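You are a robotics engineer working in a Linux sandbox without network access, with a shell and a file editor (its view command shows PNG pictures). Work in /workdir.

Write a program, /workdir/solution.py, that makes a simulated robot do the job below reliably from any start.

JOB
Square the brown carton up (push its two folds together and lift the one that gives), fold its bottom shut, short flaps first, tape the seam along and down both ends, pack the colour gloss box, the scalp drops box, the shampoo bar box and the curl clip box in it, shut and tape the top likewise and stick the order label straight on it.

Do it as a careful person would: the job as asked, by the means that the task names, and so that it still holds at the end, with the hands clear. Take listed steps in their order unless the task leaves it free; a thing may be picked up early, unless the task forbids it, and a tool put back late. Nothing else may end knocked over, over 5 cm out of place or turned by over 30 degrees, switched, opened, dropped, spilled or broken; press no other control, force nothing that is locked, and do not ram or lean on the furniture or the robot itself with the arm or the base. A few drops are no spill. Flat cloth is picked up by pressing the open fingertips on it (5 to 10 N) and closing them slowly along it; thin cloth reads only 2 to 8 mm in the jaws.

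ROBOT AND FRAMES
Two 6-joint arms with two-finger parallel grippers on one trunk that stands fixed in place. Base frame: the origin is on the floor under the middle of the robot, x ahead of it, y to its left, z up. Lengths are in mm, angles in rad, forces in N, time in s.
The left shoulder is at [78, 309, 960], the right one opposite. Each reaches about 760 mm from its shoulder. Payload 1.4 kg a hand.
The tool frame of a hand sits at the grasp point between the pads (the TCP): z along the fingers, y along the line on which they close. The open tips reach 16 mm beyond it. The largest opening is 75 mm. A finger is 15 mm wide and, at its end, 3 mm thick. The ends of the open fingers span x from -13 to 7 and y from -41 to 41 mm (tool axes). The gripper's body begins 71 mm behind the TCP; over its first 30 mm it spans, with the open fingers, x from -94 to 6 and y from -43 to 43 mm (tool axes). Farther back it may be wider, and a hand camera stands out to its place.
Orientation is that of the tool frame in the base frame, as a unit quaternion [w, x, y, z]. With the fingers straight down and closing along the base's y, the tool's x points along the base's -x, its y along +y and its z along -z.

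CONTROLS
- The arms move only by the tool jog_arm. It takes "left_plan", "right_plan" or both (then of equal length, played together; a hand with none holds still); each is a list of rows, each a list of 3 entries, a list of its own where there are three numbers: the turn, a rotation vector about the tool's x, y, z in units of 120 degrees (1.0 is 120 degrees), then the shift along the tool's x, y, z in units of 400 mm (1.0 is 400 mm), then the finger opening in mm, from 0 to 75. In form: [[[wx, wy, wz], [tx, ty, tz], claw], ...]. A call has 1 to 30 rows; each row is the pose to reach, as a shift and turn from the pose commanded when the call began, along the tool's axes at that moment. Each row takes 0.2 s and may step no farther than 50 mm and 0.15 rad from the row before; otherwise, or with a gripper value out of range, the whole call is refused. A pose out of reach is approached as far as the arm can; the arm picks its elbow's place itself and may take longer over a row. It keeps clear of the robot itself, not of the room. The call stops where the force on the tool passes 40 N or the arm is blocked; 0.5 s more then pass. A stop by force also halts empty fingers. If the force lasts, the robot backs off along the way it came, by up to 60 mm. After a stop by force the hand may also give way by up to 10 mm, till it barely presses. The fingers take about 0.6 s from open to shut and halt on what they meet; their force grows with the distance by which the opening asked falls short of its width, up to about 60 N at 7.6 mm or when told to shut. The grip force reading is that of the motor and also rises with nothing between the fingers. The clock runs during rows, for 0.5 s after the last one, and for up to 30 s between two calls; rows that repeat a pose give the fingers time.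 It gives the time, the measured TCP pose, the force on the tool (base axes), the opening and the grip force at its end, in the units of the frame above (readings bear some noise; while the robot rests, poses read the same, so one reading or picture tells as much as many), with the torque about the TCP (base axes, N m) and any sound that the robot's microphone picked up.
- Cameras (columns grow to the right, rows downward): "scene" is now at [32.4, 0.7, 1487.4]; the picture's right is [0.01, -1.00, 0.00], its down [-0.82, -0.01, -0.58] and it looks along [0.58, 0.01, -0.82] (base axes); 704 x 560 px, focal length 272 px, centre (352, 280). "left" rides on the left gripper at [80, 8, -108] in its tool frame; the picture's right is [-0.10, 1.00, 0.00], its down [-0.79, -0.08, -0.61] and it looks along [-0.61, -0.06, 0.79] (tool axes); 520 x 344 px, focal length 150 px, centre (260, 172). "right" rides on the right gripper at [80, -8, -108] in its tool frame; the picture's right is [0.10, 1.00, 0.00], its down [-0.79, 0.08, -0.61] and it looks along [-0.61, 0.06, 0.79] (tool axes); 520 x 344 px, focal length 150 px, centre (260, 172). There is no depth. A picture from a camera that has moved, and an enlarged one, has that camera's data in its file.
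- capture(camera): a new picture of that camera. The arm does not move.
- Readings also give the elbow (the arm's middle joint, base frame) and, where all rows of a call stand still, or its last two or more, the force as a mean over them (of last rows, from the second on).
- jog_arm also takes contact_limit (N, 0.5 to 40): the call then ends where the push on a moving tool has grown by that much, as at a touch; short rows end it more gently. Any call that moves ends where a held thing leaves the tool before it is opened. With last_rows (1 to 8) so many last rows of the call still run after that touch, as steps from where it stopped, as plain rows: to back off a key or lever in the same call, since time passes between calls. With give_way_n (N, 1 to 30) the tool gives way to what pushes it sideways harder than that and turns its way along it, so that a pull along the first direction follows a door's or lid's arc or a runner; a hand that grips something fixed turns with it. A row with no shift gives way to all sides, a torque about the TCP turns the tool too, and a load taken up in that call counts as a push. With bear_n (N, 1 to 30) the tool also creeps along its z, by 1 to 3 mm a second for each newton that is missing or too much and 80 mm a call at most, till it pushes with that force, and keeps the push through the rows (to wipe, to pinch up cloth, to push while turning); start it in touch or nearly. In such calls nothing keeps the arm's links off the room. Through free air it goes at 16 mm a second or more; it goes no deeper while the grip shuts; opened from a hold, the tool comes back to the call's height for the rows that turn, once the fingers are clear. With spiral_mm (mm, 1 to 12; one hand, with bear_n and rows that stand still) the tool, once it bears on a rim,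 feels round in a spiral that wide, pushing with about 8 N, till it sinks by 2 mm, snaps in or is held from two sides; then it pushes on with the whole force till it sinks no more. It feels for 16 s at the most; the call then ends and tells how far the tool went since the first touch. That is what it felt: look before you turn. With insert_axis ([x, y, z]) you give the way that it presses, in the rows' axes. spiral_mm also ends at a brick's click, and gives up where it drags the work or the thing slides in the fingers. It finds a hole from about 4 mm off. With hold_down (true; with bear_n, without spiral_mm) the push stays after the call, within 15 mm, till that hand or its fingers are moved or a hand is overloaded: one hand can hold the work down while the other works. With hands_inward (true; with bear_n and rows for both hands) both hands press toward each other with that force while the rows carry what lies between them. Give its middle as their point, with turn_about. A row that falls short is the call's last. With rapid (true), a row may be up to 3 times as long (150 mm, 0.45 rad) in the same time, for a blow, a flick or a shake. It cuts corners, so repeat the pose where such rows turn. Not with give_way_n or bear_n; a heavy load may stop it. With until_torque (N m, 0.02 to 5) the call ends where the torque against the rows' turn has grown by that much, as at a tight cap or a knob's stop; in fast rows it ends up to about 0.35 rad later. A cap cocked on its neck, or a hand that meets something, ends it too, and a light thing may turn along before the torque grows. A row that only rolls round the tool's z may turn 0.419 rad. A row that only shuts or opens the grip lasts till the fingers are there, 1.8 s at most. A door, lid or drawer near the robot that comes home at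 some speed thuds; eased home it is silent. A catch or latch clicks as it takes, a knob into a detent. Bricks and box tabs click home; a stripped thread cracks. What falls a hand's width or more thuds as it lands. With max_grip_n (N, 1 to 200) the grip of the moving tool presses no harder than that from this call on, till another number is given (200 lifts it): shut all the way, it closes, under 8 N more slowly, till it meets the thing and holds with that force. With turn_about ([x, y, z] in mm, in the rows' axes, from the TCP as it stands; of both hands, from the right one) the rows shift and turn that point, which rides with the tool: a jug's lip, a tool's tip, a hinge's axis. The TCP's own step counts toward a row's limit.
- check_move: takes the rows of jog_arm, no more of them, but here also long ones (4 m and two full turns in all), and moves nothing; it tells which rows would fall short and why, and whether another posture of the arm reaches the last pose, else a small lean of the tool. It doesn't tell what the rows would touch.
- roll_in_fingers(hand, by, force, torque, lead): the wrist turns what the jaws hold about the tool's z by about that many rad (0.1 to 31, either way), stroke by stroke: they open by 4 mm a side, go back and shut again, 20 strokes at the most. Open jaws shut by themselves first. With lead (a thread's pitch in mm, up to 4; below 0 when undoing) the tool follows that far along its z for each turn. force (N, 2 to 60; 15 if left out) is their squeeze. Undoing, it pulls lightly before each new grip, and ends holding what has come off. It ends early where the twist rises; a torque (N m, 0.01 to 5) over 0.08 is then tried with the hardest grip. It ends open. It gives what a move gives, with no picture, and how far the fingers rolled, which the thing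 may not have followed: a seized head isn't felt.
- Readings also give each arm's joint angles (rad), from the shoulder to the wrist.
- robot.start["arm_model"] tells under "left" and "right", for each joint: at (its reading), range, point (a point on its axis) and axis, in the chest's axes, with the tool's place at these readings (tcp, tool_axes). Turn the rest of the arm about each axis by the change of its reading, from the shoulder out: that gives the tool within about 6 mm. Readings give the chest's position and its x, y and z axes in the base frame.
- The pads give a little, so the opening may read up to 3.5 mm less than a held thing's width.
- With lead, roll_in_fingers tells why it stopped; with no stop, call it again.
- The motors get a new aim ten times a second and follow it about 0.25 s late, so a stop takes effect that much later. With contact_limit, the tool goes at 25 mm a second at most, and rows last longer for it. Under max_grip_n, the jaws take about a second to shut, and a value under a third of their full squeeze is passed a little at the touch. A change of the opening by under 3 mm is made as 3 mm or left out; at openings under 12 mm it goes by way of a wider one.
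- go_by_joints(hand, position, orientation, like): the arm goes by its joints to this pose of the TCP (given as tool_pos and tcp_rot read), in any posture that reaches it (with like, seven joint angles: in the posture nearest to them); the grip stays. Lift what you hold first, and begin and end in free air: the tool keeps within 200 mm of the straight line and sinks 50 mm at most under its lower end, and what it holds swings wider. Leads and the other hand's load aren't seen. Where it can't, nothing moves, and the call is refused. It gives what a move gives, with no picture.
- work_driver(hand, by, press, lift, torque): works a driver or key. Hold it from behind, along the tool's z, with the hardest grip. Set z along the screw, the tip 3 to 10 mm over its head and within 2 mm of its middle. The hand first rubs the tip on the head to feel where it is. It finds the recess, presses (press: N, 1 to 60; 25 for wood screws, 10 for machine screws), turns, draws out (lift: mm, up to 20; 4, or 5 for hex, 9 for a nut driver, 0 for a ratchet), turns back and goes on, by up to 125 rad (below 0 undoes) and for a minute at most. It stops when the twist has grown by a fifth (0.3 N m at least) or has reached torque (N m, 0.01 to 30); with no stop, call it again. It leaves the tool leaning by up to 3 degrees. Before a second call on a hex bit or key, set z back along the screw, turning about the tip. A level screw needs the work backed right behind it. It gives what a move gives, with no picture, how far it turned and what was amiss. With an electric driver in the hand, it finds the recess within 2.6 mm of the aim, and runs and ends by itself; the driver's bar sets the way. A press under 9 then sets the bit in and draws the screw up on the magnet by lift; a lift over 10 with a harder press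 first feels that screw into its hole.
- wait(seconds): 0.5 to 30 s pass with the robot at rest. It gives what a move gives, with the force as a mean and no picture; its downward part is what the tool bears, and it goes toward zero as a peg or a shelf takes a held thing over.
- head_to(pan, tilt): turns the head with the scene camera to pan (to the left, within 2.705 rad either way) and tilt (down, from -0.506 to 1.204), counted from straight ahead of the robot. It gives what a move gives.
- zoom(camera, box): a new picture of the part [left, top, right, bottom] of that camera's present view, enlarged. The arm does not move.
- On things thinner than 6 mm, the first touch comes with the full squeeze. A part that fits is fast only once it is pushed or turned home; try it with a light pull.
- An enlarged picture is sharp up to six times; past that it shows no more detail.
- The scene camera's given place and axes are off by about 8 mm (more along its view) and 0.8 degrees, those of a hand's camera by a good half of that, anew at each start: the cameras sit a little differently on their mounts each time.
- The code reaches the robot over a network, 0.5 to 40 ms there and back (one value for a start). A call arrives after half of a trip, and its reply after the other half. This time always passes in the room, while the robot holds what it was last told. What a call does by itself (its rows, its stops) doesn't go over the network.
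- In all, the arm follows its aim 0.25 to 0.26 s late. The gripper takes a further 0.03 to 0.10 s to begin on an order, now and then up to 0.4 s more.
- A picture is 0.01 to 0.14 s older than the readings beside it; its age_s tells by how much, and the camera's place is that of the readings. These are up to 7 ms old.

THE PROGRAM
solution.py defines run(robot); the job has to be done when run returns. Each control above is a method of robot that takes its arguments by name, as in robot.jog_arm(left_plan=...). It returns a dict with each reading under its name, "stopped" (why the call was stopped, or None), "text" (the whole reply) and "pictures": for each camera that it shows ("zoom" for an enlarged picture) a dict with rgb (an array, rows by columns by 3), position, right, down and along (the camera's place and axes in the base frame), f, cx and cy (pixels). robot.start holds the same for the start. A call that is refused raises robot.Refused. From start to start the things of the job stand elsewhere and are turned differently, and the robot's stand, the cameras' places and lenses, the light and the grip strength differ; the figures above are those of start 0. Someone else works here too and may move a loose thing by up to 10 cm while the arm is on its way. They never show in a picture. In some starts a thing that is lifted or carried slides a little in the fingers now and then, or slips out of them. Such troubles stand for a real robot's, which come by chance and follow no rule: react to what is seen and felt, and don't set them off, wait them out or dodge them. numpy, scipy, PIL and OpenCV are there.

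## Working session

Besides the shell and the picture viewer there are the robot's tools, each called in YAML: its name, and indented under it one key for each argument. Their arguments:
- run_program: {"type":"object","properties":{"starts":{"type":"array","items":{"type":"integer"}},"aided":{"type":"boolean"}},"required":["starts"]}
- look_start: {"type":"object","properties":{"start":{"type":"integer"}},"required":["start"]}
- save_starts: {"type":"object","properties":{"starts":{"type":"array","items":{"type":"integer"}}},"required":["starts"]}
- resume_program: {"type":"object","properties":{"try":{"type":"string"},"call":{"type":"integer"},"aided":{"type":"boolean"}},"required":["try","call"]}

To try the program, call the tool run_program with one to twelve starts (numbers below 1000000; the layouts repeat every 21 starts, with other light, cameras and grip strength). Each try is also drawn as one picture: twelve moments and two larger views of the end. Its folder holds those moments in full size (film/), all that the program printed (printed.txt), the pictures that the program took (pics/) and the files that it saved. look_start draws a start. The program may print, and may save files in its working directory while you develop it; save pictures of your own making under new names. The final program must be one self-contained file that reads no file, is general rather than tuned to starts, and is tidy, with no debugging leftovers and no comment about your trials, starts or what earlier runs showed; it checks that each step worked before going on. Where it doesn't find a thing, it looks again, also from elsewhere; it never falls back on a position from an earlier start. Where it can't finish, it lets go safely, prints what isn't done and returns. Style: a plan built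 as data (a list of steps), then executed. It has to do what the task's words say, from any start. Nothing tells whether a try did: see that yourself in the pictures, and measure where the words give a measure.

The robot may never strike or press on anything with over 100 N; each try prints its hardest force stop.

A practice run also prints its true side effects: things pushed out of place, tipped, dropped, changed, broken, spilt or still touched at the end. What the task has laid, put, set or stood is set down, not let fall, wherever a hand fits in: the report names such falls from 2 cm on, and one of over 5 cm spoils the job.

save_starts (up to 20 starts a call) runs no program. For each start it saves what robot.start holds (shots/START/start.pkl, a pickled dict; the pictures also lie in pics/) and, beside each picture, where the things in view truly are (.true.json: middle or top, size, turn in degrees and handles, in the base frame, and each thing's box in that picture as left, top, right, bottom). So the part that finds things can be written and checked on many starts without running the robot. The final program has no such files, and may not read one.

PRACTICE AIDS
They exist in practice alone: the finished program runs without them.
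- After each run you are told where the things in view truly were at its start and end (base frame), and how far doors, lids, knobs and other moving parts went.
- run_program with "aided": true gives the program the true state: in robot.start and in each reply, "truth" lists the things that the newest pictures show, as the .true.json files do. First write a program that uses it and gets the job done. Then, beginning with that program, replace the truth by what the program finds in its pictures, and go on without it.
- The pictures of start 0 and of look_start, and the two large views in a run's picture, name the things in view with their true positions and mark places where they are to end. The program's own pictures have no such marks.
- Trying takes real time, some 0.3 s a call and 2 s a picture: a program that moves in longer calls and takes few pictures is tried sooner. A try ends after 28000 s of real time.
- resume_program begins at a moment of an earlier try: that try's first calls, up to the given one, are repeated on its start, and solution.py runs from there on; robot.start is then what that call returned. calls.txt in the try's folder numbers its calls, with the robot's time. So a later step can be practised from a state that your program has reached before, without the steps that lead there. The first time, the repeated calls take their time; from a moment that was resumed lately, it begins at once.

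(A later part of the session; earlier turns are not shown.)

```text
truly, at the end (base frame, mm): brown carton middle [540.0, -195.0, 742.0], turned -90.0 degrees; colour gloss box middle [418.0, 140.0, 758.0], turned 25.0 degrees; brown carton inside top [498.0, -195.0, 818.0], turned -90.0 degrees; scalp drops box middle [589.0, 105.0, 758.0], turned -161.0 degrees; shampoo bar box middle [448.0, 21.0, 755.0], turned 2.0 degrees; curl clip box middle [545.0, -49.0, 752.0], turned -74.0 degrees; order label middle [690.0, 30.0, 815.0], turned -90.0 degrees; brown carton right bottom flap middle [457.0, -380.0, 744.0], turned to 0.0 degrees (shut 90.0, open 0.0); brown carton back bottom flap middle [454.0, -345.0, 751.0], turned to 0.0 degrees (shut 90.0, open 0.0)
truly, parts that move: brown carton left bottom flap turns from 90 (shut) to 0 (open) degrees: 0 at the start, 0 to 0 on the way, 0 at the end; brown carton front bottom flap turns from 90 (shut) to 0 (open) degrees: 0 at the start, 0 to 0 on the way, -0 at the end; brown carton back bottom flap turns from 90 (shut) to 0 (open) degrees: 0 at the start, 0 to 0 on the way, 0 at the end; brown carton left wall turns from 90 (shut) to 0 (open) degrees: 2 at the start, 2 to 2 on the way, 2 at the end; brown carton back wall turns from 90 (shut) to 0 (open) degrees: 178 at the start, 178 to 178 on the way, 178 at the end; brown carton left top flap turns from 90 (shut) to 0 (open) degrees: 0 at the start, 0 to 0 on the way, 0 at the end; brown carton front top flap turns from 90 (shut) to 0 (open) degrees: 0 at the start, 0 to 0 on the way, -0 at the end; brown carton back top flap turns from 90 (shut) to 0 (open) degrees: 0 at the start, 0 to 0 on the way, 0 at the end
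solution.py:1603: RuntimeWarning: invalid value encountered in arccos
  opts=[R for R in downward(36) if abs(np.degrees(np.arccos(-R[2,2]))-lean)<13]

start 6: the program ran to its end; ended at 219 s after 134 calls; force stops 0; side effects: none; picture: runs/061_start6/film.png
truly, at the start (base frame, mm): brown carton middle [493.0, -239.0, 742.0], turned -95.0 degrees; colour gloss box middle [466.0, 107.0, 758.0], turned 167.0 degrees; brown carton inside top [451.0, -236.0, 818.0], turned -95.0 degrees; scalp drops box middle [386.0, 150.0, 758.0], turned -171.0 degrees; shampoo bar box middle [567.0, 94.0, 755.0], turned 136.0 degrees; curl clip box middle [550.0, -59.0, 752.0], turned -37.0 degrees; order label middle [712.0, 76.0, 815.0], turned -123.0 degrees; brown carton left bottom flap middle [414.0, -198.0, 748.0], turned to 0.0 degrees (shut 90.0, open 0.0); brown carton front bottom flap middle [407.0, -233.0, 742.0], turned to 0.0 degrees (shut 90.0, open 0.0); brown carton left wall middle [496.0, -204.0, 748.0], turned to 2.0 degrees (shut 90.0, open 0.0); brown carton back bottom flap middle [395.0, -382.0, 751.0], turned to 0.0 degrees (shut 90.0, open 0.0); brown carton back wall middle [481.0, -389.0, 751.0], turned to 178.0 degrees (shut 90.0, open 0.0); brown carton left top flap middle [578.0, -211.0, 748.0], turned to 0.0 degrees (shut 90.0, open 0.0); brown carton back top flap middle [567.0, -396.0, 751.0], turned to 0.0 degrees (shut 90.0, open 0.0)
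truly, at the end (base frame, mm): brown carton middle [493.0, -239.0, 742.0], turned -95.0 degrees; colour gloss box middle [466.0, 107.0, 758.0], turned 167.0 degrees; brown carton inside top [451.0, -236.0, 819.0], turned -95.0 degrees; scalp drops box middle [386.0, 150.0, 758.0], turned -171.0 degrees; shampoo bar box middle [567.0, 94.0, 755.0], turned 136.0 degrees; curl clip box middle [550.0, -59.0, 752.0], turned -37.0 degrees; order label middle [712.0, 76.0, 815.0], turned -123.0 degrees; brown carton back bottom flap middle [395.0, -382.0, 751.0], turned to 0.0 degrees (shut 90.0, open 0.0); brown carton back wall middle [481.0, -389.0, 751.0], turned to 178.0 degrees (shut 90.0, open 0.0)
truly, parts that move: brown carton left bottom flap turns from 90 (shut) to 0 (open) degrees: 0 at the start, 0 to 0 on the way, 0 at the end; brown carton front bottom flap turns from 90 (shut) to 0 (open) degrees: 0 at the start, 0 to 0 on the way, -0 at the end; brown carton left wall turns from 90 (shut) to 0 (open) degrees: 2 at the start, 2 to 2 on the way, 2 at the end; brown carton back bottom flap turns from 90 (shut) to 0 (open) degrees: 0 at the start, 0 to 0 on the way, 0 at the end; brown carton back wall turns from 90 (shut) to 0 (open) degrees: 178 at the start, 178 to 178 on the way, 178 at the end; brown carton left top flap turns from 90 (shut) to 0 (open) degrees: 0 at the start, 0 to 0 on the way, 0 at the end; brown carton back top flap turns from 90 (shut) to 0 (open) degrees: 0 at the start, 0 to 0 on the way, 0 at the end; brown carton front top flap turns from 90 (shut) to 0 (open) degrees: 0 at the start, 0 to 0 on the way, -0 at the end
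solution.py:1603: RuntimeWarning: invalid value encountered in arccos
  opts=[R for R in downward(36) if abs(np.degrees(np.arccos(-R[2,2]))-lean)<13]

start 7: the program ran to its end; ended at 225 s after 134 calls; force stops 0; side effects: none; picture: runs/061_start7/film.png
truly, at the start (base frame, mm): brown carton middle [364.0, -80.0, 742.0], turned -71.0 degrees; colour gloss box middle [395.0, 281.0, 758.0], turned -11.0 degrees; brown carton inside top [324.0, -93.0, 818.0], turned -71.0 degrees; scalp drops box middle [313.0, 119.0, 758.0], turned -169.0 degrees; shampoo bar box middle [514.0, 159.0, 755.0], turned 76.0 degrees; curl clip box middle [416.0, 136.0, 752.0], turned 53.0 degrees; order label middle [622.0, 126.0, 815.0], turned -110.0 degrees; brown carton left bottom flap middle [275.0, -73.0, 748.0], turned to 0.0 degrees (shut 90.0, open 0.0); brown carton front bottom flap middle [283.0, -108.0, 742.0], turned to 0.0 degrees (shut 90.0, open 0.0); brown carton left wall middle [353.0, -46.0, 748.0], turned to 2.0 degrees (shut 90.0, open 0.0); brown carton left top flap middle [431.0, -20.0, 748.0], turned to 0.0 degrees (shut 90.0, open 0.0); brown carton back bottom flap middle [331.0, -249.0, 751.0], turned to 0.0 degrees (shut 90.0, open 0.0); brown carton front top flap middle [446.0, -52.0, 742.0], turned to 0.0 degrees (shut 90.0, open 0.0); brown carton back wall middle [413.0, -221.0, 751.0], turned to 178.0 degrees (shut 90.0, open 0.0); brown carton back top flap middle [494.0, -194.0, 751.0], turned to 0.0 degrees (shut 90.0, open 0.0); label feeder middle [646.0, 118.0, 777.0], turned -110.0 degrees
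truly, at the end (base frame, mm): brown carton middle [364.0, -80.0, 742.0], turned -71.0 degrees; colour gloss box middle [395.0, 281.0, 758.0], turned -11.0 degrees; brown carton inside top [324.0, -93.0, 819.0], turned -71.0 degrees; scalp drops box middle [313.0, 119.0, 758.0], turned -169.0 degrees; shampoo bar box middle [514.0, 159.0, 755.0], turned 76.0 degrees; curl clip box middle [416.0, 136.0, 752.0], turned 53.0 degrees; order label middle [622.0, 126.0, 815.0], turned -110.0 degrees; red tape gun middle [464.0, -516.0, 769.0], turned 12.0 degrees; brown carton back bottom flap middle [331.0, -249.0, 751.0], turned to 0.0 degrees (shut 90.0, open 0.0)
truly, parts that move: brown carton left bottom flap turns from 90 (shut) to 0 (open) degrees: 0 at the start, 0 to 0 on the way, 0 at the end; brown carton front bottom flap turns from 90 (shut) to 0 (open) degrees: 0 at the start, 0 to 0 on the way, -0 at the end; brown carton left wall turns from 90 (shut) to 0 (open) degrees: 2 at the start, 2 to 2 on the way, 2 at the end; brown carton left top flap turns from 90 (shut) to 0 (open) degrees: 0 at the start, 0 to 0 on the way, 0 at the end; brown carton back bottom flap turns from 90 (shut) to 0 (open) degrees: 0 at the start, 0 to 0 on the way, 0 at the end; brown carton front top flap turns from 90 (shut) to 0 (open) degrees: 0 at the start, 0 to 0 on the way, -0 at the end; brown carton back wall turns from 90 (shut) to 0 (open) degrees: 178 at the start, 178 to 178 on the way, 178 at the end; brown carton back top flap turns from 90 (shut) to 0 (open) degrees: 0 at the start, 0 to 0 on the way, 0 at the end
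solution.py:1603: RuntimeWarning: invalid value encountered in arccos
  opts=[R for R in downward(36) if abs(np.degrees(np.arccos(-R[2,2]))-lean)<13]

start 8: the program ran to its end; ended at 223 s after 134 calls; force stops 0; side effects: none; picture: runs/061_start8/film.png
truly, at the start (base frame, mm): colour gloss box middle [548.0, 307.0, 758.0], turned -98.0 degrees; brown carton inside top [457.0, -70.0, 818.0], turned -94.0 degrees; scalp drops box middle [446.0, 135.0, 758.0], turned -71.0 degrees; shampoo bar box middle [627.0, 165.0, 755.0], turned 176.0 degrees; curl clip box middle [608.0, 66.0, 752.0], turned 165.0 degrees; order label middle [714.0, 124.0, 815.0], turned -100.0 degrees; brown carton left bottom flap middle [419.0, -33.0, 748.0], turned to 0.0 degrees (shut 90.0, open 0.0); brown carton front bottom flap middle [413.0, -68.0, 742.0], turned to 0.0 degrees (shut 90.0, open 0.0); brown carton back bottom flap middle [404.0, -217.0, 751.0], turned to 0.0 degrees (shut 90.0, open 0.0); brown carton left wall middle [501.0, -38.0, 748.0], turned to 2.0 degrees (shut 90.0, open 0.0); brown carton back wall middle [490.0, -222.0, 751.0], turned to 178.0 degrees (shut 90.0, open 0.0); brown carton left top flap middle [583.0, -43.0, 748.0], turned to 0.0 degrees (shut 90.0, open 0.0); brown carton back top flap middle [576.0, -228.0, 751.0], turned to 0.0 degrees (shut 90.0, open 0.0); label feeder middle [739.0, 120.0, 777.0], turned -100.0 degrees
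truly, at the end (base frame, mm): brown carton middle [499.0, -73.0, 742.0], turned -94.0 degrees; colour gloss box middle [548.0, 307.0, 758.0], turned -98.0 degrees; brown carton inside top [457.0, -70.0, 819.0], turned -94.0 degrees; scalp drops box middle [446.0, 135.0, 758.0], turned -71.0 degrees; shampoo bar box middle [627.0, 165.0, 755.0], turned 176.0 degrees; curl clip box middle [608.0, 66.0, 752.0], turned 165.0 degrees; order label middle [714.0, 124.0, 815.0], turned -100.0 degrees
truly, parts that move: brown carton left bottom flap turns from 90 (shut) to 0 (open) degrees: 0 at the start, 0 to 0 on the way, 0 at the end; brown carton front bottom flap turns from 90 (shut) to 0 (open) degrees: 0 at the start, 0 to 0 on the way, -0 at the end; brown carton back bottom flap turns from 90 (shut) to 0 (open) degrees: 0 at the start, 0 to 0 on the way, 0 at the end; brown carton left wall turns from 90 (shut) to 0 (open) degrees: 2 at the start, 2 to 2 on the way, 2 at the end; brown carton back wall turns from 90 (shut) to 0 (open) degrees: 178 at the start, 178 to 178 on the way, 178 at the end; brown carton left top flap turns from 90 (shut) to 0 (open) degrees: 0 at the start, 0 to 0 on the way, 0 at the end; brown carton back top flap turns from 90 (shut) to 0 (open) degrees: 0 at the start, 0 to 0 on the way, 0 at the end; brown carton front top flap turns from 90 (shut) to 0 (open) degrees: 0 at the start, 0 to 0 on the way, -0 at the end
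solution.py:1603: RuntimeWarning: invalid value encountered in arccos
  opts=[R for R in downward(36) if abs(np.degrees(np.arccos(-R[2,2]))-lean)<13]

start 9: the program ran to its end; ended at 224 s after 134 calls; force stops 0; side effects: none; picture: runs/061_start9/film.png
truly, at the start (base frame, mm): colour gloss box middle [542.0, 198.0, 758.0], turned 113.0 degrees; brown carton inside top [498.0, -145.0, 818.0], turned -90.0 degrees; scalp drops box middle [455.0, 95.0, 758.0], turned -90.0 degrees; shampoo bar box middle [383.0, 22.0, 755.0], turned -166.0 degrees; curl clip box middle [595.0, 79.0, 752.0], turned -109.0 degrees; order label middle [690.0, 80.0, 815.0], turned -90.0 degrees; brown carton front bottom flap middle [454.0, -145.0, 742.0], turned to 0.0 degrees (shut 90.0, open 0.0); brown carton left bottom flap middle [458.0, -110.0, 748.0], turned to 0.0 degrees (shut 90.0, open 0.0); brown carton back bottom flap middle [454.0, -295.0, 751.0], turned to 0.0 degrees (shut 90.0, open 0.0); brown carton left wall middle [540.0, -110.0, 748.0], turned to 2.0 degrees (shut 90.0, open 0.0); brown carton back wall middle [540.0, -295.0, 751.0], turned to 178.0 degrees (shut 90.0, open 0.0); brown carton left top flap middle [622.0, -110.0, 748.0], turned to 0.0 degrees (shut 90.0, open 0.0); brown carton front top flap middle [626.0, -145.0, 742.0], turned to 0.0 degrees (shut 90.0, open 0.0); brown carton back top flap middle [626.0, -295.0, 751.0], turned to 0.0 degrees (shut 90.0, open 0.0); label feeder middle [716.0, 80.0, 777.0], turned -90.0 degrees
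truly, at the end (base frame, mm): brown carton middle [540.0, -145.0, 742.0], turned -90.0 degrees; colour gloss box middle [542.0, 198.0, 758.0], turned 114.0 degrees; brown carton inside top [498.0, -145.0, 818.0], turned -90.0 degrees; scalp drops box middle [455.0, 95.0, 758.0], turned -90.0 degrees; shampoo bar box middle [383.0, 22.0, 755.0], turned -166.0 degrees; curl clip box middle [595.0, 79.0, 752.0], turned -109.0 degrees; order label middle [690.0, 80.0, 815.0], turned -90.0 degrees; brown carton right bottom flap middle [457.0, -330.0, 744.0], turned to 0.0 degrees (shut 90.0, open 0.0)
truly, parts that move: brown carton front bottom flap turns from 90 (shut) to 0 (open) degrees: 0 at the start, 0 to 0 on the way, -0 at the end; brown carton left bottom flap turns from 90 (shut) to 0 (open) degrees: 0 at the start, 0 to 0 on the way, 0 at the end; brown carton back bottom flap turns from 90 (shut) to 0 (open) degrees: 0 at the start, 0 to 0 on the way, 0 at the end; brown carton left wall turns from 90 (shut) to 0 (open) degrees: 2 at the start, 2 to 2 on the way, 2 at the end; brown carton back wall turns from 90 (shut) to 0 (open) degrees: 178 at the start, 178 to 178 on the way, 178 at the end; brown carton left top flap turns from 90 (shut) to 0 (open) degrees: 0 at the start, 0 to 0 on the way, 0 at the end; brown carton front top flap turns from 90 (shut) to 0 (open) degrees: 0 at the start, 0 to 0 on the way, -0 at the end; brown carton back top flap turns from 90 (shut) to 0 (open) degrees: 0 at the start, 0 to 0 on the way, 0 at the end
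solution.py:1603: RuntimeWarning: invalid value encountered in arccos
  opts=[R for R in downward(36) if abs(np.degrees(np.arccos(-R[2,2]))-lean)<13]

start 10: the program ran to its end; ended at 216 s after 134 calls; force stops 0; side effects: none; picture: runs/061_start10/film.png
truly, at the start (base frame, mm): brown carton middle [463.0, -290.0, 742.0], turned -99.0 degrees; colour gloss box middle [404.0, 154.0, 758.0], turned 67.0 degrees; brown carton inside top [421.0, -283.0, 818.0], turned -99.0 degrees; scalp drops box middle [380.0, 30.0, 758.0], turned -87.0 degrees; shampoo bar box middle [424.0, -55.0, 755.0], turned -167.0 degrees; curl clip box middle [517.0, 58.0, 752.0], turned -87.0 degrees; order label middle [606.0, -13.0, 815.0], turned -84.0 degrees; brown carton left bottom flap middle [387.0, -242.0, 748.0], turned to 0.0 degrees (shut 90.0, open 0.0); brown carton front bottom flap middle [378.0, -276.0, 742.0], turned to 0.0 degrees (shut 90.0, open 0.0); brown carton left wall middle [469.0, -255.0, 748.0], turned to 2.0 degrees (shut 90.0, open 0.0); brown carton back bottom flap middle [354.0, -424.0, 751.0], turned to 0.0 degrees (shut 90.0, open 0.0); brown carton back wall middle [439.0, -438.0, 751.0], turned to 178.0 degrees (shut 90.0, open 0.0); brown carton left top flap middle [550.0, -268.0, 748.0], turned to 0.0 degrees (shut 90.0, open 0.0); brown carton front top flap middle [548.0, -304.0, 742.0], turned to 0.0 degrees (shut 90.0, open 0.0); brown carton back top flap middle [524.0, -452.0, 751.0], turned to 0.0 degrees (shut 90.0, open 0.0)
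truly, at the end (base frame, mm): brown carton middle [463.0, -290.0, 742.0], turned -99.0 degrees; colour gloss box middle [404.0, 154.0, 758.0], turned 67.0 degrees; brown carton inside top [421.0, -283.0, 819.0], turned -99.0 degrees; scalp drops box middle [380.0, 30.0, 758.0], turned -87.0 degrees; shampoo bar box middle [424.0, -55.0, 755.0], turned -167.0 degrees; curl clip box middle [517.0, 58.0, 752.0], turned -87.0 degrees; order label middle [606.0, -13.0, 815.0], turned -84.0 degrees; brown carton back bottom flap middle [354.0, -424.0, 751.0], turned to 0.0 degrees (shut 90.0, open 0.0); brown carton back wall middle [439.0, -438.0, 751.0], turned to 178.0 degrees (shut 90.0, open 0.0); brown carton front bottom flap middle [378.0, -276.0, 742.0], turned to -0.0 degrees (shut 90.0, open 0.0); brown carton back top flap middle [524.0, -452.0, 751.0], turned to 0.0 degrees (shut 90.0, open 0.0); brown carton left bottom flap middle [387.0, -242.0, 748.0], turned to 0.0 degrees (shut 90.0, open 0.0)
truly, parts that move: brown carton left bottom flap turns from 90 (shut) to 0 (open) degrees: 0 at the start, 0 to 0 on the way, 0 at the end; brown carton front bottom flap turns from 90 (shut) to 0 (open) degrees: 0 at the start, 0 to 0 on the way, -0 at the end; brown carton left wall turns from 90 (shut) to 0 (open) degrees: 2 at the start, 2 to 2 on the way, 2 at the end; brown carton back bottom flap turns from 90 (shut) to 0 (open) degrees: 0 at the start, 0 to 0 on the way, 0 at the end; brown carton back wall turns from 90 (shut) to 0 (open) degrees: 178 at the start, 178 to 178 on the way, 178 at the end; brown carton left top flap turns from 90 (shut) to 0 (open) degrees: 0 at the start, 0 to 0 on the way, 0 at the end; brown carton front top flap turns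 from 90 (shut) to 0 (open) degrees: 0 at the start, 0 to 0 on the way, -0 at the end; brown carton back top flap turns from 90 (shut) to 0 (open) degrees: 0 at the start, 0 to 0 on the way, 0 at the end
solution.py:1603: RuntimeWarning: invalid value encountered in arccos
  opts=[R for R in downward(36) if abs(np.degrees(np.arccos(-R[2,2]))-lean)<13]

start 11: the program ran to its end; ended at 222 s after 134 calls; force stops 0; side effects: none; picture: runs/061_start11/film.png
truly, at the start (base frame, mm): colour gloss box middle [488.0, 174.0, 758.0], turned -136.0 degrees; brown carton inside top [398.0, -195.0, 818.0], turned -90.0 degrees; scalp drops box middle [355.0, 45.0, 758.0], turned -90.0 degrees; shampoo bar box middle [340.0, -27.0, 755.0], turned -90.0 degrees; curl clip box middle [450.0, -51.0, 752.0], turned 83.0 degrees; order label middle [590.0, 30.0, 815.0], turned -90.0 degrees; brown carton front bottom flap middle [354.0, -195.0, 742.0], turned to 0.0 degrees (shut 90.0, open 0.0); brown carton left bottom flap middle [358.0, -160.0, 748.0], turned to 0.0 degrees (shut 90.0, open 0.0); brown carton back bottom flap middle [354.0, -345.0, 751.0], turned to 0.0 degrees (shut 90.0, open 0.0); brown carton left wall middle [440.0, -160.0, 748.0], turned to 2.0 degrees (shut 90.0, open 0.0); brown carton back wall middle [440.0, -345.0, 751.0], turned to 178.0 degrees (shut 90.0, open 0.0); brown carton left top flap middle [522.0, -160.0, 748.0], turned to 0.0 degrees (shut 90.0, open 0.0); brown carton front top flap middle [526.0, -195.0, 742.0], turned to 0.0 degrees (shut 90.0, open 0.0); brown carton back top flap middle [526.0, -345.0, 751.0], turned to 0.0 degrees (shut 90.0, open 0.0); label feeder middle [616.0, 30.0, 777.0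], turned -90.0 degrees; red tape gun middle [464.0, -586.0, 769.0], turned 10.0 degrees
truly, at the end (base frame, mm): brown carton middle [440.0, -195.0, 742.0], turned -90.0 degrees; colour gloss box middle [488.0, 174.0, 758.0], turned -136.0 degrees; brown carton inside top [398.0, -195.0, 819.0], turned -90.0 degrees; scalp drops box middle [355.0, 45.0, 758.0], turned -90.0 degrees; shampoo bar box middle [340.0, -27.0, 755.0], turned -90.0 degrees; curl clip box middle [450.0, -51.0, 752.0], turned 83.0 degrees; order label middle [590.0, 30.0, 815.0], turned -90.0 degrees; brown carton back bottom flap middle [353.0, -345.0, 751.0], turned to 0.0 degrees (shut 90.0, open 0.0); red tape gun middle [464.0, -586.0, 769.0], turned 10.0 degrees; brown carton back wall middle [440.0, -345.0, 751.0], turned to 178.0 degrees (shut 90.0, open 0.0)
truly, parts that move: brown carton front bottom flap turns from 90 (shut) to 0 (open) degrees: 0 at the start, 0 to 0 on the way, -0 at the end; brown carton left bottom flap turns from 90 (shut) to 0 (open) degrees: 0 at the start, 0 to 0 on the way, 0 at the end; brown carton back bottom flap turns from 90 (shut) to 0 (open) degrees: 0 at the start, 0 to 0 on the way, 0 at the end; brown carton left wall turns from 90 (shut) to 0 (open) degrees: 2 at the start, 2 to 2 on the way, 2 at the end; brown carton back wall turns from 90 (shut) to 0 (open) degrees: 178 at the start, 178 to 178 on the way, 178 at the end; brown carton left top flap turns from 90 (shut) to 0 (open) degrees: 0 at the start, 0 to 0 on the way, 0 at the end; brown carton front top flap turns from 90 (shut) to 0 (open) degrees: 0 at the start, 0 to 0 on the way, -0 at the end; brown carton back top flap turns from 90 (shut) to 0 (open) degrees: 0 at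 the start, 0 to 0 on the way, 0 at the end
solution.py:1603: RuntimeWarning: invalid value encountered in arccos
  opts=[R for R in downward(36) if abs(np.degrees(np.arccos(-R[2,2]))-lean)<13]

start 12: the program ran to its end; ended at 224 s after 134 calls; force stops 0; side effects: none; picture: runs/061_start12/film.png
truly, at the start (base frame, mm): brown carton middle [440.0, -145.0, 742.0], turned -90.0 degrees; colour gloss box middle [359.0, 245.0, 758.0], turned 14.0 degrees; brown carton inside top [398.0, -145.0, 818.0], turned -90.0 degrees; scalp drops box middle [491.0, 96.0, 758.0], turned 84.0 degrees; shampoo bar box middle [310.0, 81.0, 755.0], turned -53.0 degrees; curl clip box middle [533.0, 201.0, 752.0], turned -28.0 degrees; order label middle [590.0, 80.0, 815.0], turned -90.0 degrees; brown carton left bottom flap middle [358.0, -110.0, 748.0], turned to 0.0 degrees (shut 90.0, open 0.0); brown carton front bottom flap middle [354.0, -145.0, 742.0], turned to 0.0 degrees (shut 90.0, open 0.0); brown carton left wall middle [440.0, -110.0, 748.0], turned to 2.0 degrees (shut 90.0, open 0.0); brown carton back bottom flap middle [354.0, -295.0, 751.0], turned to 0.0 degrees (shut 90.0, open 0.0); brown carton left top flap middle [522.0, -110.0, 748.0], turned to 0.0 degrees (shut 90.0, open 0.0); brown carton front top flap middle [526.0, -145.0, 742.0], turned to 0.0 degrees (shut 90.0, open 0.0); brown carton back wall middle [440.0, -295.0, 751.0], turned to 178.0 degrees (shut 90.0, open 0.0); brown carton back top flap middle [526.0, -295.0, 751.0], turned to 0.0 degrees (shut 90.0, open 0.0); label feeder middle [616.0, 80.0, 777.0], turned -90.0 degrees
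truly, at the end (base frame, mm): brown carton middle [440.0, -145.0, 742.0], turned -90.0 degrees; colour gloss box middle [359.0, 245.0, 758.0], turned 14.0 degrees; brown carton inside top [398.0, -145.0, 819.0], turned -90.0 degrees; scalp drops box middle [491.0, 96.0, 758.0], turned 84.0 degrees; shampoo bar box middle [310.0, 81.0, 755.0], turned -53.0 degrees; curl clip box middle [533.0, 201.0, 752.0], turned -28.0 degrees; order label middle [590.0, 80.0, 815.0], turned -90.0 degrees; brown carton right bottom flap middle [357.0, -330.0, 744.0], turned to 0.0 degrees (shut 90.0, open 0.0); red tape gun middle [464.0, -536.0, 769.0], turned 10.0 degrees; brown carton back bottom flap middle [354.0, -295.0, 751.0], turned to 0.0 degrees (shut 90.0, open 0.0); brown carton back wall middle [440.0, -295.0, 751.0], turned to 178.0 degrees (shut 90.0, open 0.0)
truly, parts that move: brown carton left bottom flap turns from 90 (shut) to 0 (open) degrees: 0 at the start, 0 to 0 on the way, 0 at the end; brown carton front bottom flap turns from 90 (shut) to 0 (open) degrees: 0 at the start, 0 to 0 on the way, 0 at the end; brown carton left wall turns from 90 (shut) to 0 (open) degrees: 2 at the start, 2 to 2 on the way, 2 at the end; brown carton back bottom flap turns from 90 (shut) to 0 (open) degrees: 0 at the start, 0 to 0 on the way, 0 at the end; brown carton left top flap turns from 90 (shut) to 0 (open) degrees: 0 at the start, 0 to 0 on the way, 0 at the end; brown carton front top flap turns from 90 (shut) to 0 (open) degrees: 0 at the start, 0 to 0 on the way, -0 at the end; brown carton back wall turns from 90 (shut) to 0 (open) degrees: 178 at the start, 178 to 178 on the way, 178 at the end; brown carton back top flap turns from 90 (shut) to 0 (open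) degrees: 0 at the start, 0 to 0 on the way, 0 at the end
solution.py:1603: RuntimeWarning: invalid value encountered in arccos
  opts=[R for R in downward(36) if abs(np.degrees(np.arccos(-R[2,2]))-lean)<13]

start 13: the program ran to its end; ended at 219 s after 134 calls; force stops 0; side effects: none; picture: runs/061_start13/film.png
truly, at the start (base frame, mm): brown carton middle [407.0, -234.0, 742.0], turned -82.0 degrees; colour gloss box middle [367.0, 145.0, 758.0], turned -4.0 degrees; brown carton inside top [366.0, -239.0, 818.0], turned -82.0 degrees; scalp drops box middle [380.0, -33.0, 758.0], turned -180.0 degrees; shampoo bar box middle [517.0, -25.0, 755.0], turned -154.0 degrees; curl clip box middle [515.0, 82.0, 752.0], turned -145.0 degrees; order label middle [606.0, 40.0, 815.0], turned -92.0 degrees; brown carton left bottom flap middle [321.0, -210.0, 748.0], turned to 0.0 degrees (shut 90.0, open 0.0); brown carton front bottom flap middle [322.0, -245.0, 742.0], turned to 0.0 degrees (shut 90.0, open 0.0); brown carton left wall middle [403.0, -199.0, 748.0], turned to 2.0 degrees (shut 90.0, open 0.0); brown carton left top flap middle [485.0, -188.0, 748.0], turned to 0.0 degrees (shut 90.0, open 0.0); brown carton front top flap middle [493.0, -222.0, 742.0], turned to 0.0 degrees (shut 90.0, open 0.0); brown carton back bottom flap middle [342.0, -394.0, 751.0], turned to 0.0 degrees (shut 90.0, open 0.0); brown carton back wall middle [427.0, -382.0, 751.0], turned to 178.0 degrees (shut 90.0, open 0.0); brown carton back top flap middle [513.0, -371.0, 751.0], turned to 0.0 degrees (shut 90.0, open 0.0); label feeder middle [632.0, 39.0, 777.0], turned -92.0 degrees
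truly, at the end (base frame, mm): brown carton middle [407.0, -234.0, 742.0], turned -82.0 degrees; colour gloss box middle [367.0, 145.0, 758.0], turned -4.0 degrees; brown carton inside top [366.0, -239.0, 818.0], turned -82.0 degrees; scalp drops box middle [380.0, -33.0, 758.0], turned -180.0 degrees; shampoo bar box middle [517.0, -25.0, 755.0], turned -154.0 degrees; curl clip box middle [515.0, 82.0, 752.0], turned -145.0 degrees; order label middle [606.0, 40.0, 815.0], turned -92.0 degrees; brown carton back bottom flap middle [341.0, -393.0, 751.0], turned to 0.0 degrees (shut 90.0, open 0.0); brown carton back wall middle [427.0, -382.0, 751.0], turned to 178.0 degrees (shut 90.0, open 0.0); red tape gun middle [453.0, -643.0, 769.0], turned -8.0 degrees; brown carton front bottom flap middle [322.0, -245.0, 742.0], turned to -0.0 degrees (shut 90.0, open 0.0); brown carton left bottom flap middle [321.0, -210.0, 748.0], turned to 0.0 degrees (shut 90.0, open 0.0)
truly, parts that move: brown carton left bottom flap turns from 90 (shut) to 0 (open) degrees: 0 at the start, 0 to 0 on the way, 0 at the end; brown carton front bottom flap turns from 90 (shut) to 0 (open) degrees: 0 at the start, 0 to 0 on the way, -0 at the end; brown carton left wall turns from 90 (shut) to 0 (open) degrees: 2 at the start, 2 to 2 on the way, 2 at the end; brown carton left top flap turns from 90 (shut) to 0 (open) degrees: 0 at the start, 0 to 0 on the way, 0 at the end; brown carton front top flap turns from 90 (shut) to 0 (open) degrees: 0 at the start, 0 to 0 on the way, 0 at the end; brown carton back bottom flap turns from 90 (shut) to 0 (open) degrees: 0 at the start, 0 to 0 on the way, 0 at the end; brown carton back wall turns from 90 (shut) to 0 (open) degrees: 178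 at the start, 178 to 178 on the way, 178 at the end; brown carton back top flap turns from 90 (shut) to 0 (open) degrees: 0 at the start, 0 to 0 on the way, 0 at the end
solution.py:1603: RuntimeWarning: invalid value encountered in arccos
  opts=[R for R in downward(36) if abs(np.degrees(np.arccos(-R[2,2]))-lean)<13]
```

```bash
cd /workdir; for d in $(ls -d runs/061*); do echo $d $(grep -E "touch [lr]|Error|STOP|\?\?" $d/out.txt | cut -c1-60); done
```

```text
runs/061_start1 touch left 106 -7.4 0 740.0 touch left 113 -7.4 35 740.0 touch right 122 -11.5 0 752.8 touch right 129 -11.9 35 752.8
runs/061_start10 touch left 106 -3.3 0 740.0 touch left 113 -3.7 35 740.0 touch right 122 -6.0 0 752.8 touch right 129 -6.6 35 752.8
runs/061_start11 touch left 106 -4.3 0 740.0 touch left 113 -3.1 35 740.0 touch right 122 -6.8 0 752.8 touch right 129 -6.6 35 752.8
runs/061_start12 touch left 106 -6.0 0 740.0 touch left 113 -5.9 35 740.0 touch right 122 -7.5 0 752.8 touch right 129 -8.0 35 752.8
runs/061_start13 touch left 106 -7.9 0 740.0 touch left 113 -7.3 35 740.0 touch right 122 -10.6 0 752.8 touch right 129 -11.3 35 752.8
runs/061_start3 touch left 106 -12.7 0 740.0 touch left 113 -12.4 35 740.0 touch right 122 -13.1 0 752.8 touch right 129 -13.7 35 752.8
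runs/061_start4 touch left 106 -6.9 0 740.0 touch left 113 -7.1 35 740.0 touch right 122 -9.7 0 752.8 touch right 129 -10.4 35 752.8
runs/061_start5 touch left 106 -7.4 0 740.0 touch left 113 -8.4 35 740.0 touch right 122 -11.8 0 752.7 touch right 129 -11.6 35 752.7
runs/061_start6 touch left 106 -9.4 0 740.0 touch left 113 -9.8 35 740.0 touch right 122 -9.3 0 752.8 touch right 129 -8.8 35 752.8
runs/061_start7 touch left 106 -2.3 0 740.0 touch left 113 -2.8 35 740.0 touch right 122 -4.9 0 752.8 touch right 129 -5.2 35 752.8
runs/061_start8 touch left 106 -6.2 0 740.0 touch left 113 -6.3 35 740.0 touch right 122 -9.9 0 752.8 touch right 129 -10.3 35 752.8
runs/061_start9 touch left 106 -5.9 0 740.0 touch left 113 -5.6 35 740.0 touch right 122 -12.6 0 752.8 touch right 129 -12.8 35 752.8
```

```bash
cd /workdir && ls && wc -l src/* dev/*
```

```text
__pycache__
dev
pics
runs
shots
solution.py
src
start0
v
   131 src/10_geometry.py
   433 src/20_arms.py
    84 src/30_things.py
   185 src/40_eyes.py
    57 src/60_job.py
    32 src/62_survey.py
   215 src/70_carton.py
    48 src/72_flaps.py
    71 src/74_tape.py
   106 src/76_pack.py
    54 dev/cal.py
     0 dev/cal12.pkl
    35 dev/cal2.py
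    61 dev/cal3.py
    27 dev/cal4.py
    35 dev/cal5.py
   318 dev/core.py
    45 dev/data.py
    50 dev/design.py
    17 dev/e1.py
    21 dev/e10.py
    16 dev/e11.py
    24 dev/e12.py
    24 dev/e13.py
    20 dev/e13b.py
    29 dev/e14.py
    14 dev/e2.py
    23 dev/e3.py
    28 dev/e4.py
    23 dev/e5.py
    29 dev/e6.py
    24 dev/e7.py
    20 dev/e8.py
    34 dev/e9.py
    57 dev/fake.py
    34 dev/fit.py
   218 dev/harness.py
    33 dev/ik.py
     2 dev/imp.py
    23 dev/kin.py
    18 dev/last.sh
    25 dev/layouts.py
   138 dev/lib0.py
     6 dev/mk.sh
     8 dev/mont.py
    21 dev/reach.py
    24 dev/reach2.py
    25 dev/vis.py
     1 dev/x0.py
     3 dev/x1.py
    18 dev/x10.py
    24 dev/x11.py
    10 dev/x12.py
    24 dev/x13.py
    38 dev/x14.py
    22 dev/x15.py
     3 dev/x16.py
    11 dev/x17.py
    29 dev/x18.py
    31 dev/x19.py
    23 dev/x2.py
    27 dev/x3.py
     3 dev/x4.py
     3 dev/x5.py
    14 dev/x6.py
     3 dev/x7.py
    23 dev/x8.py
    42 dev/x9.py
  3317 total
```

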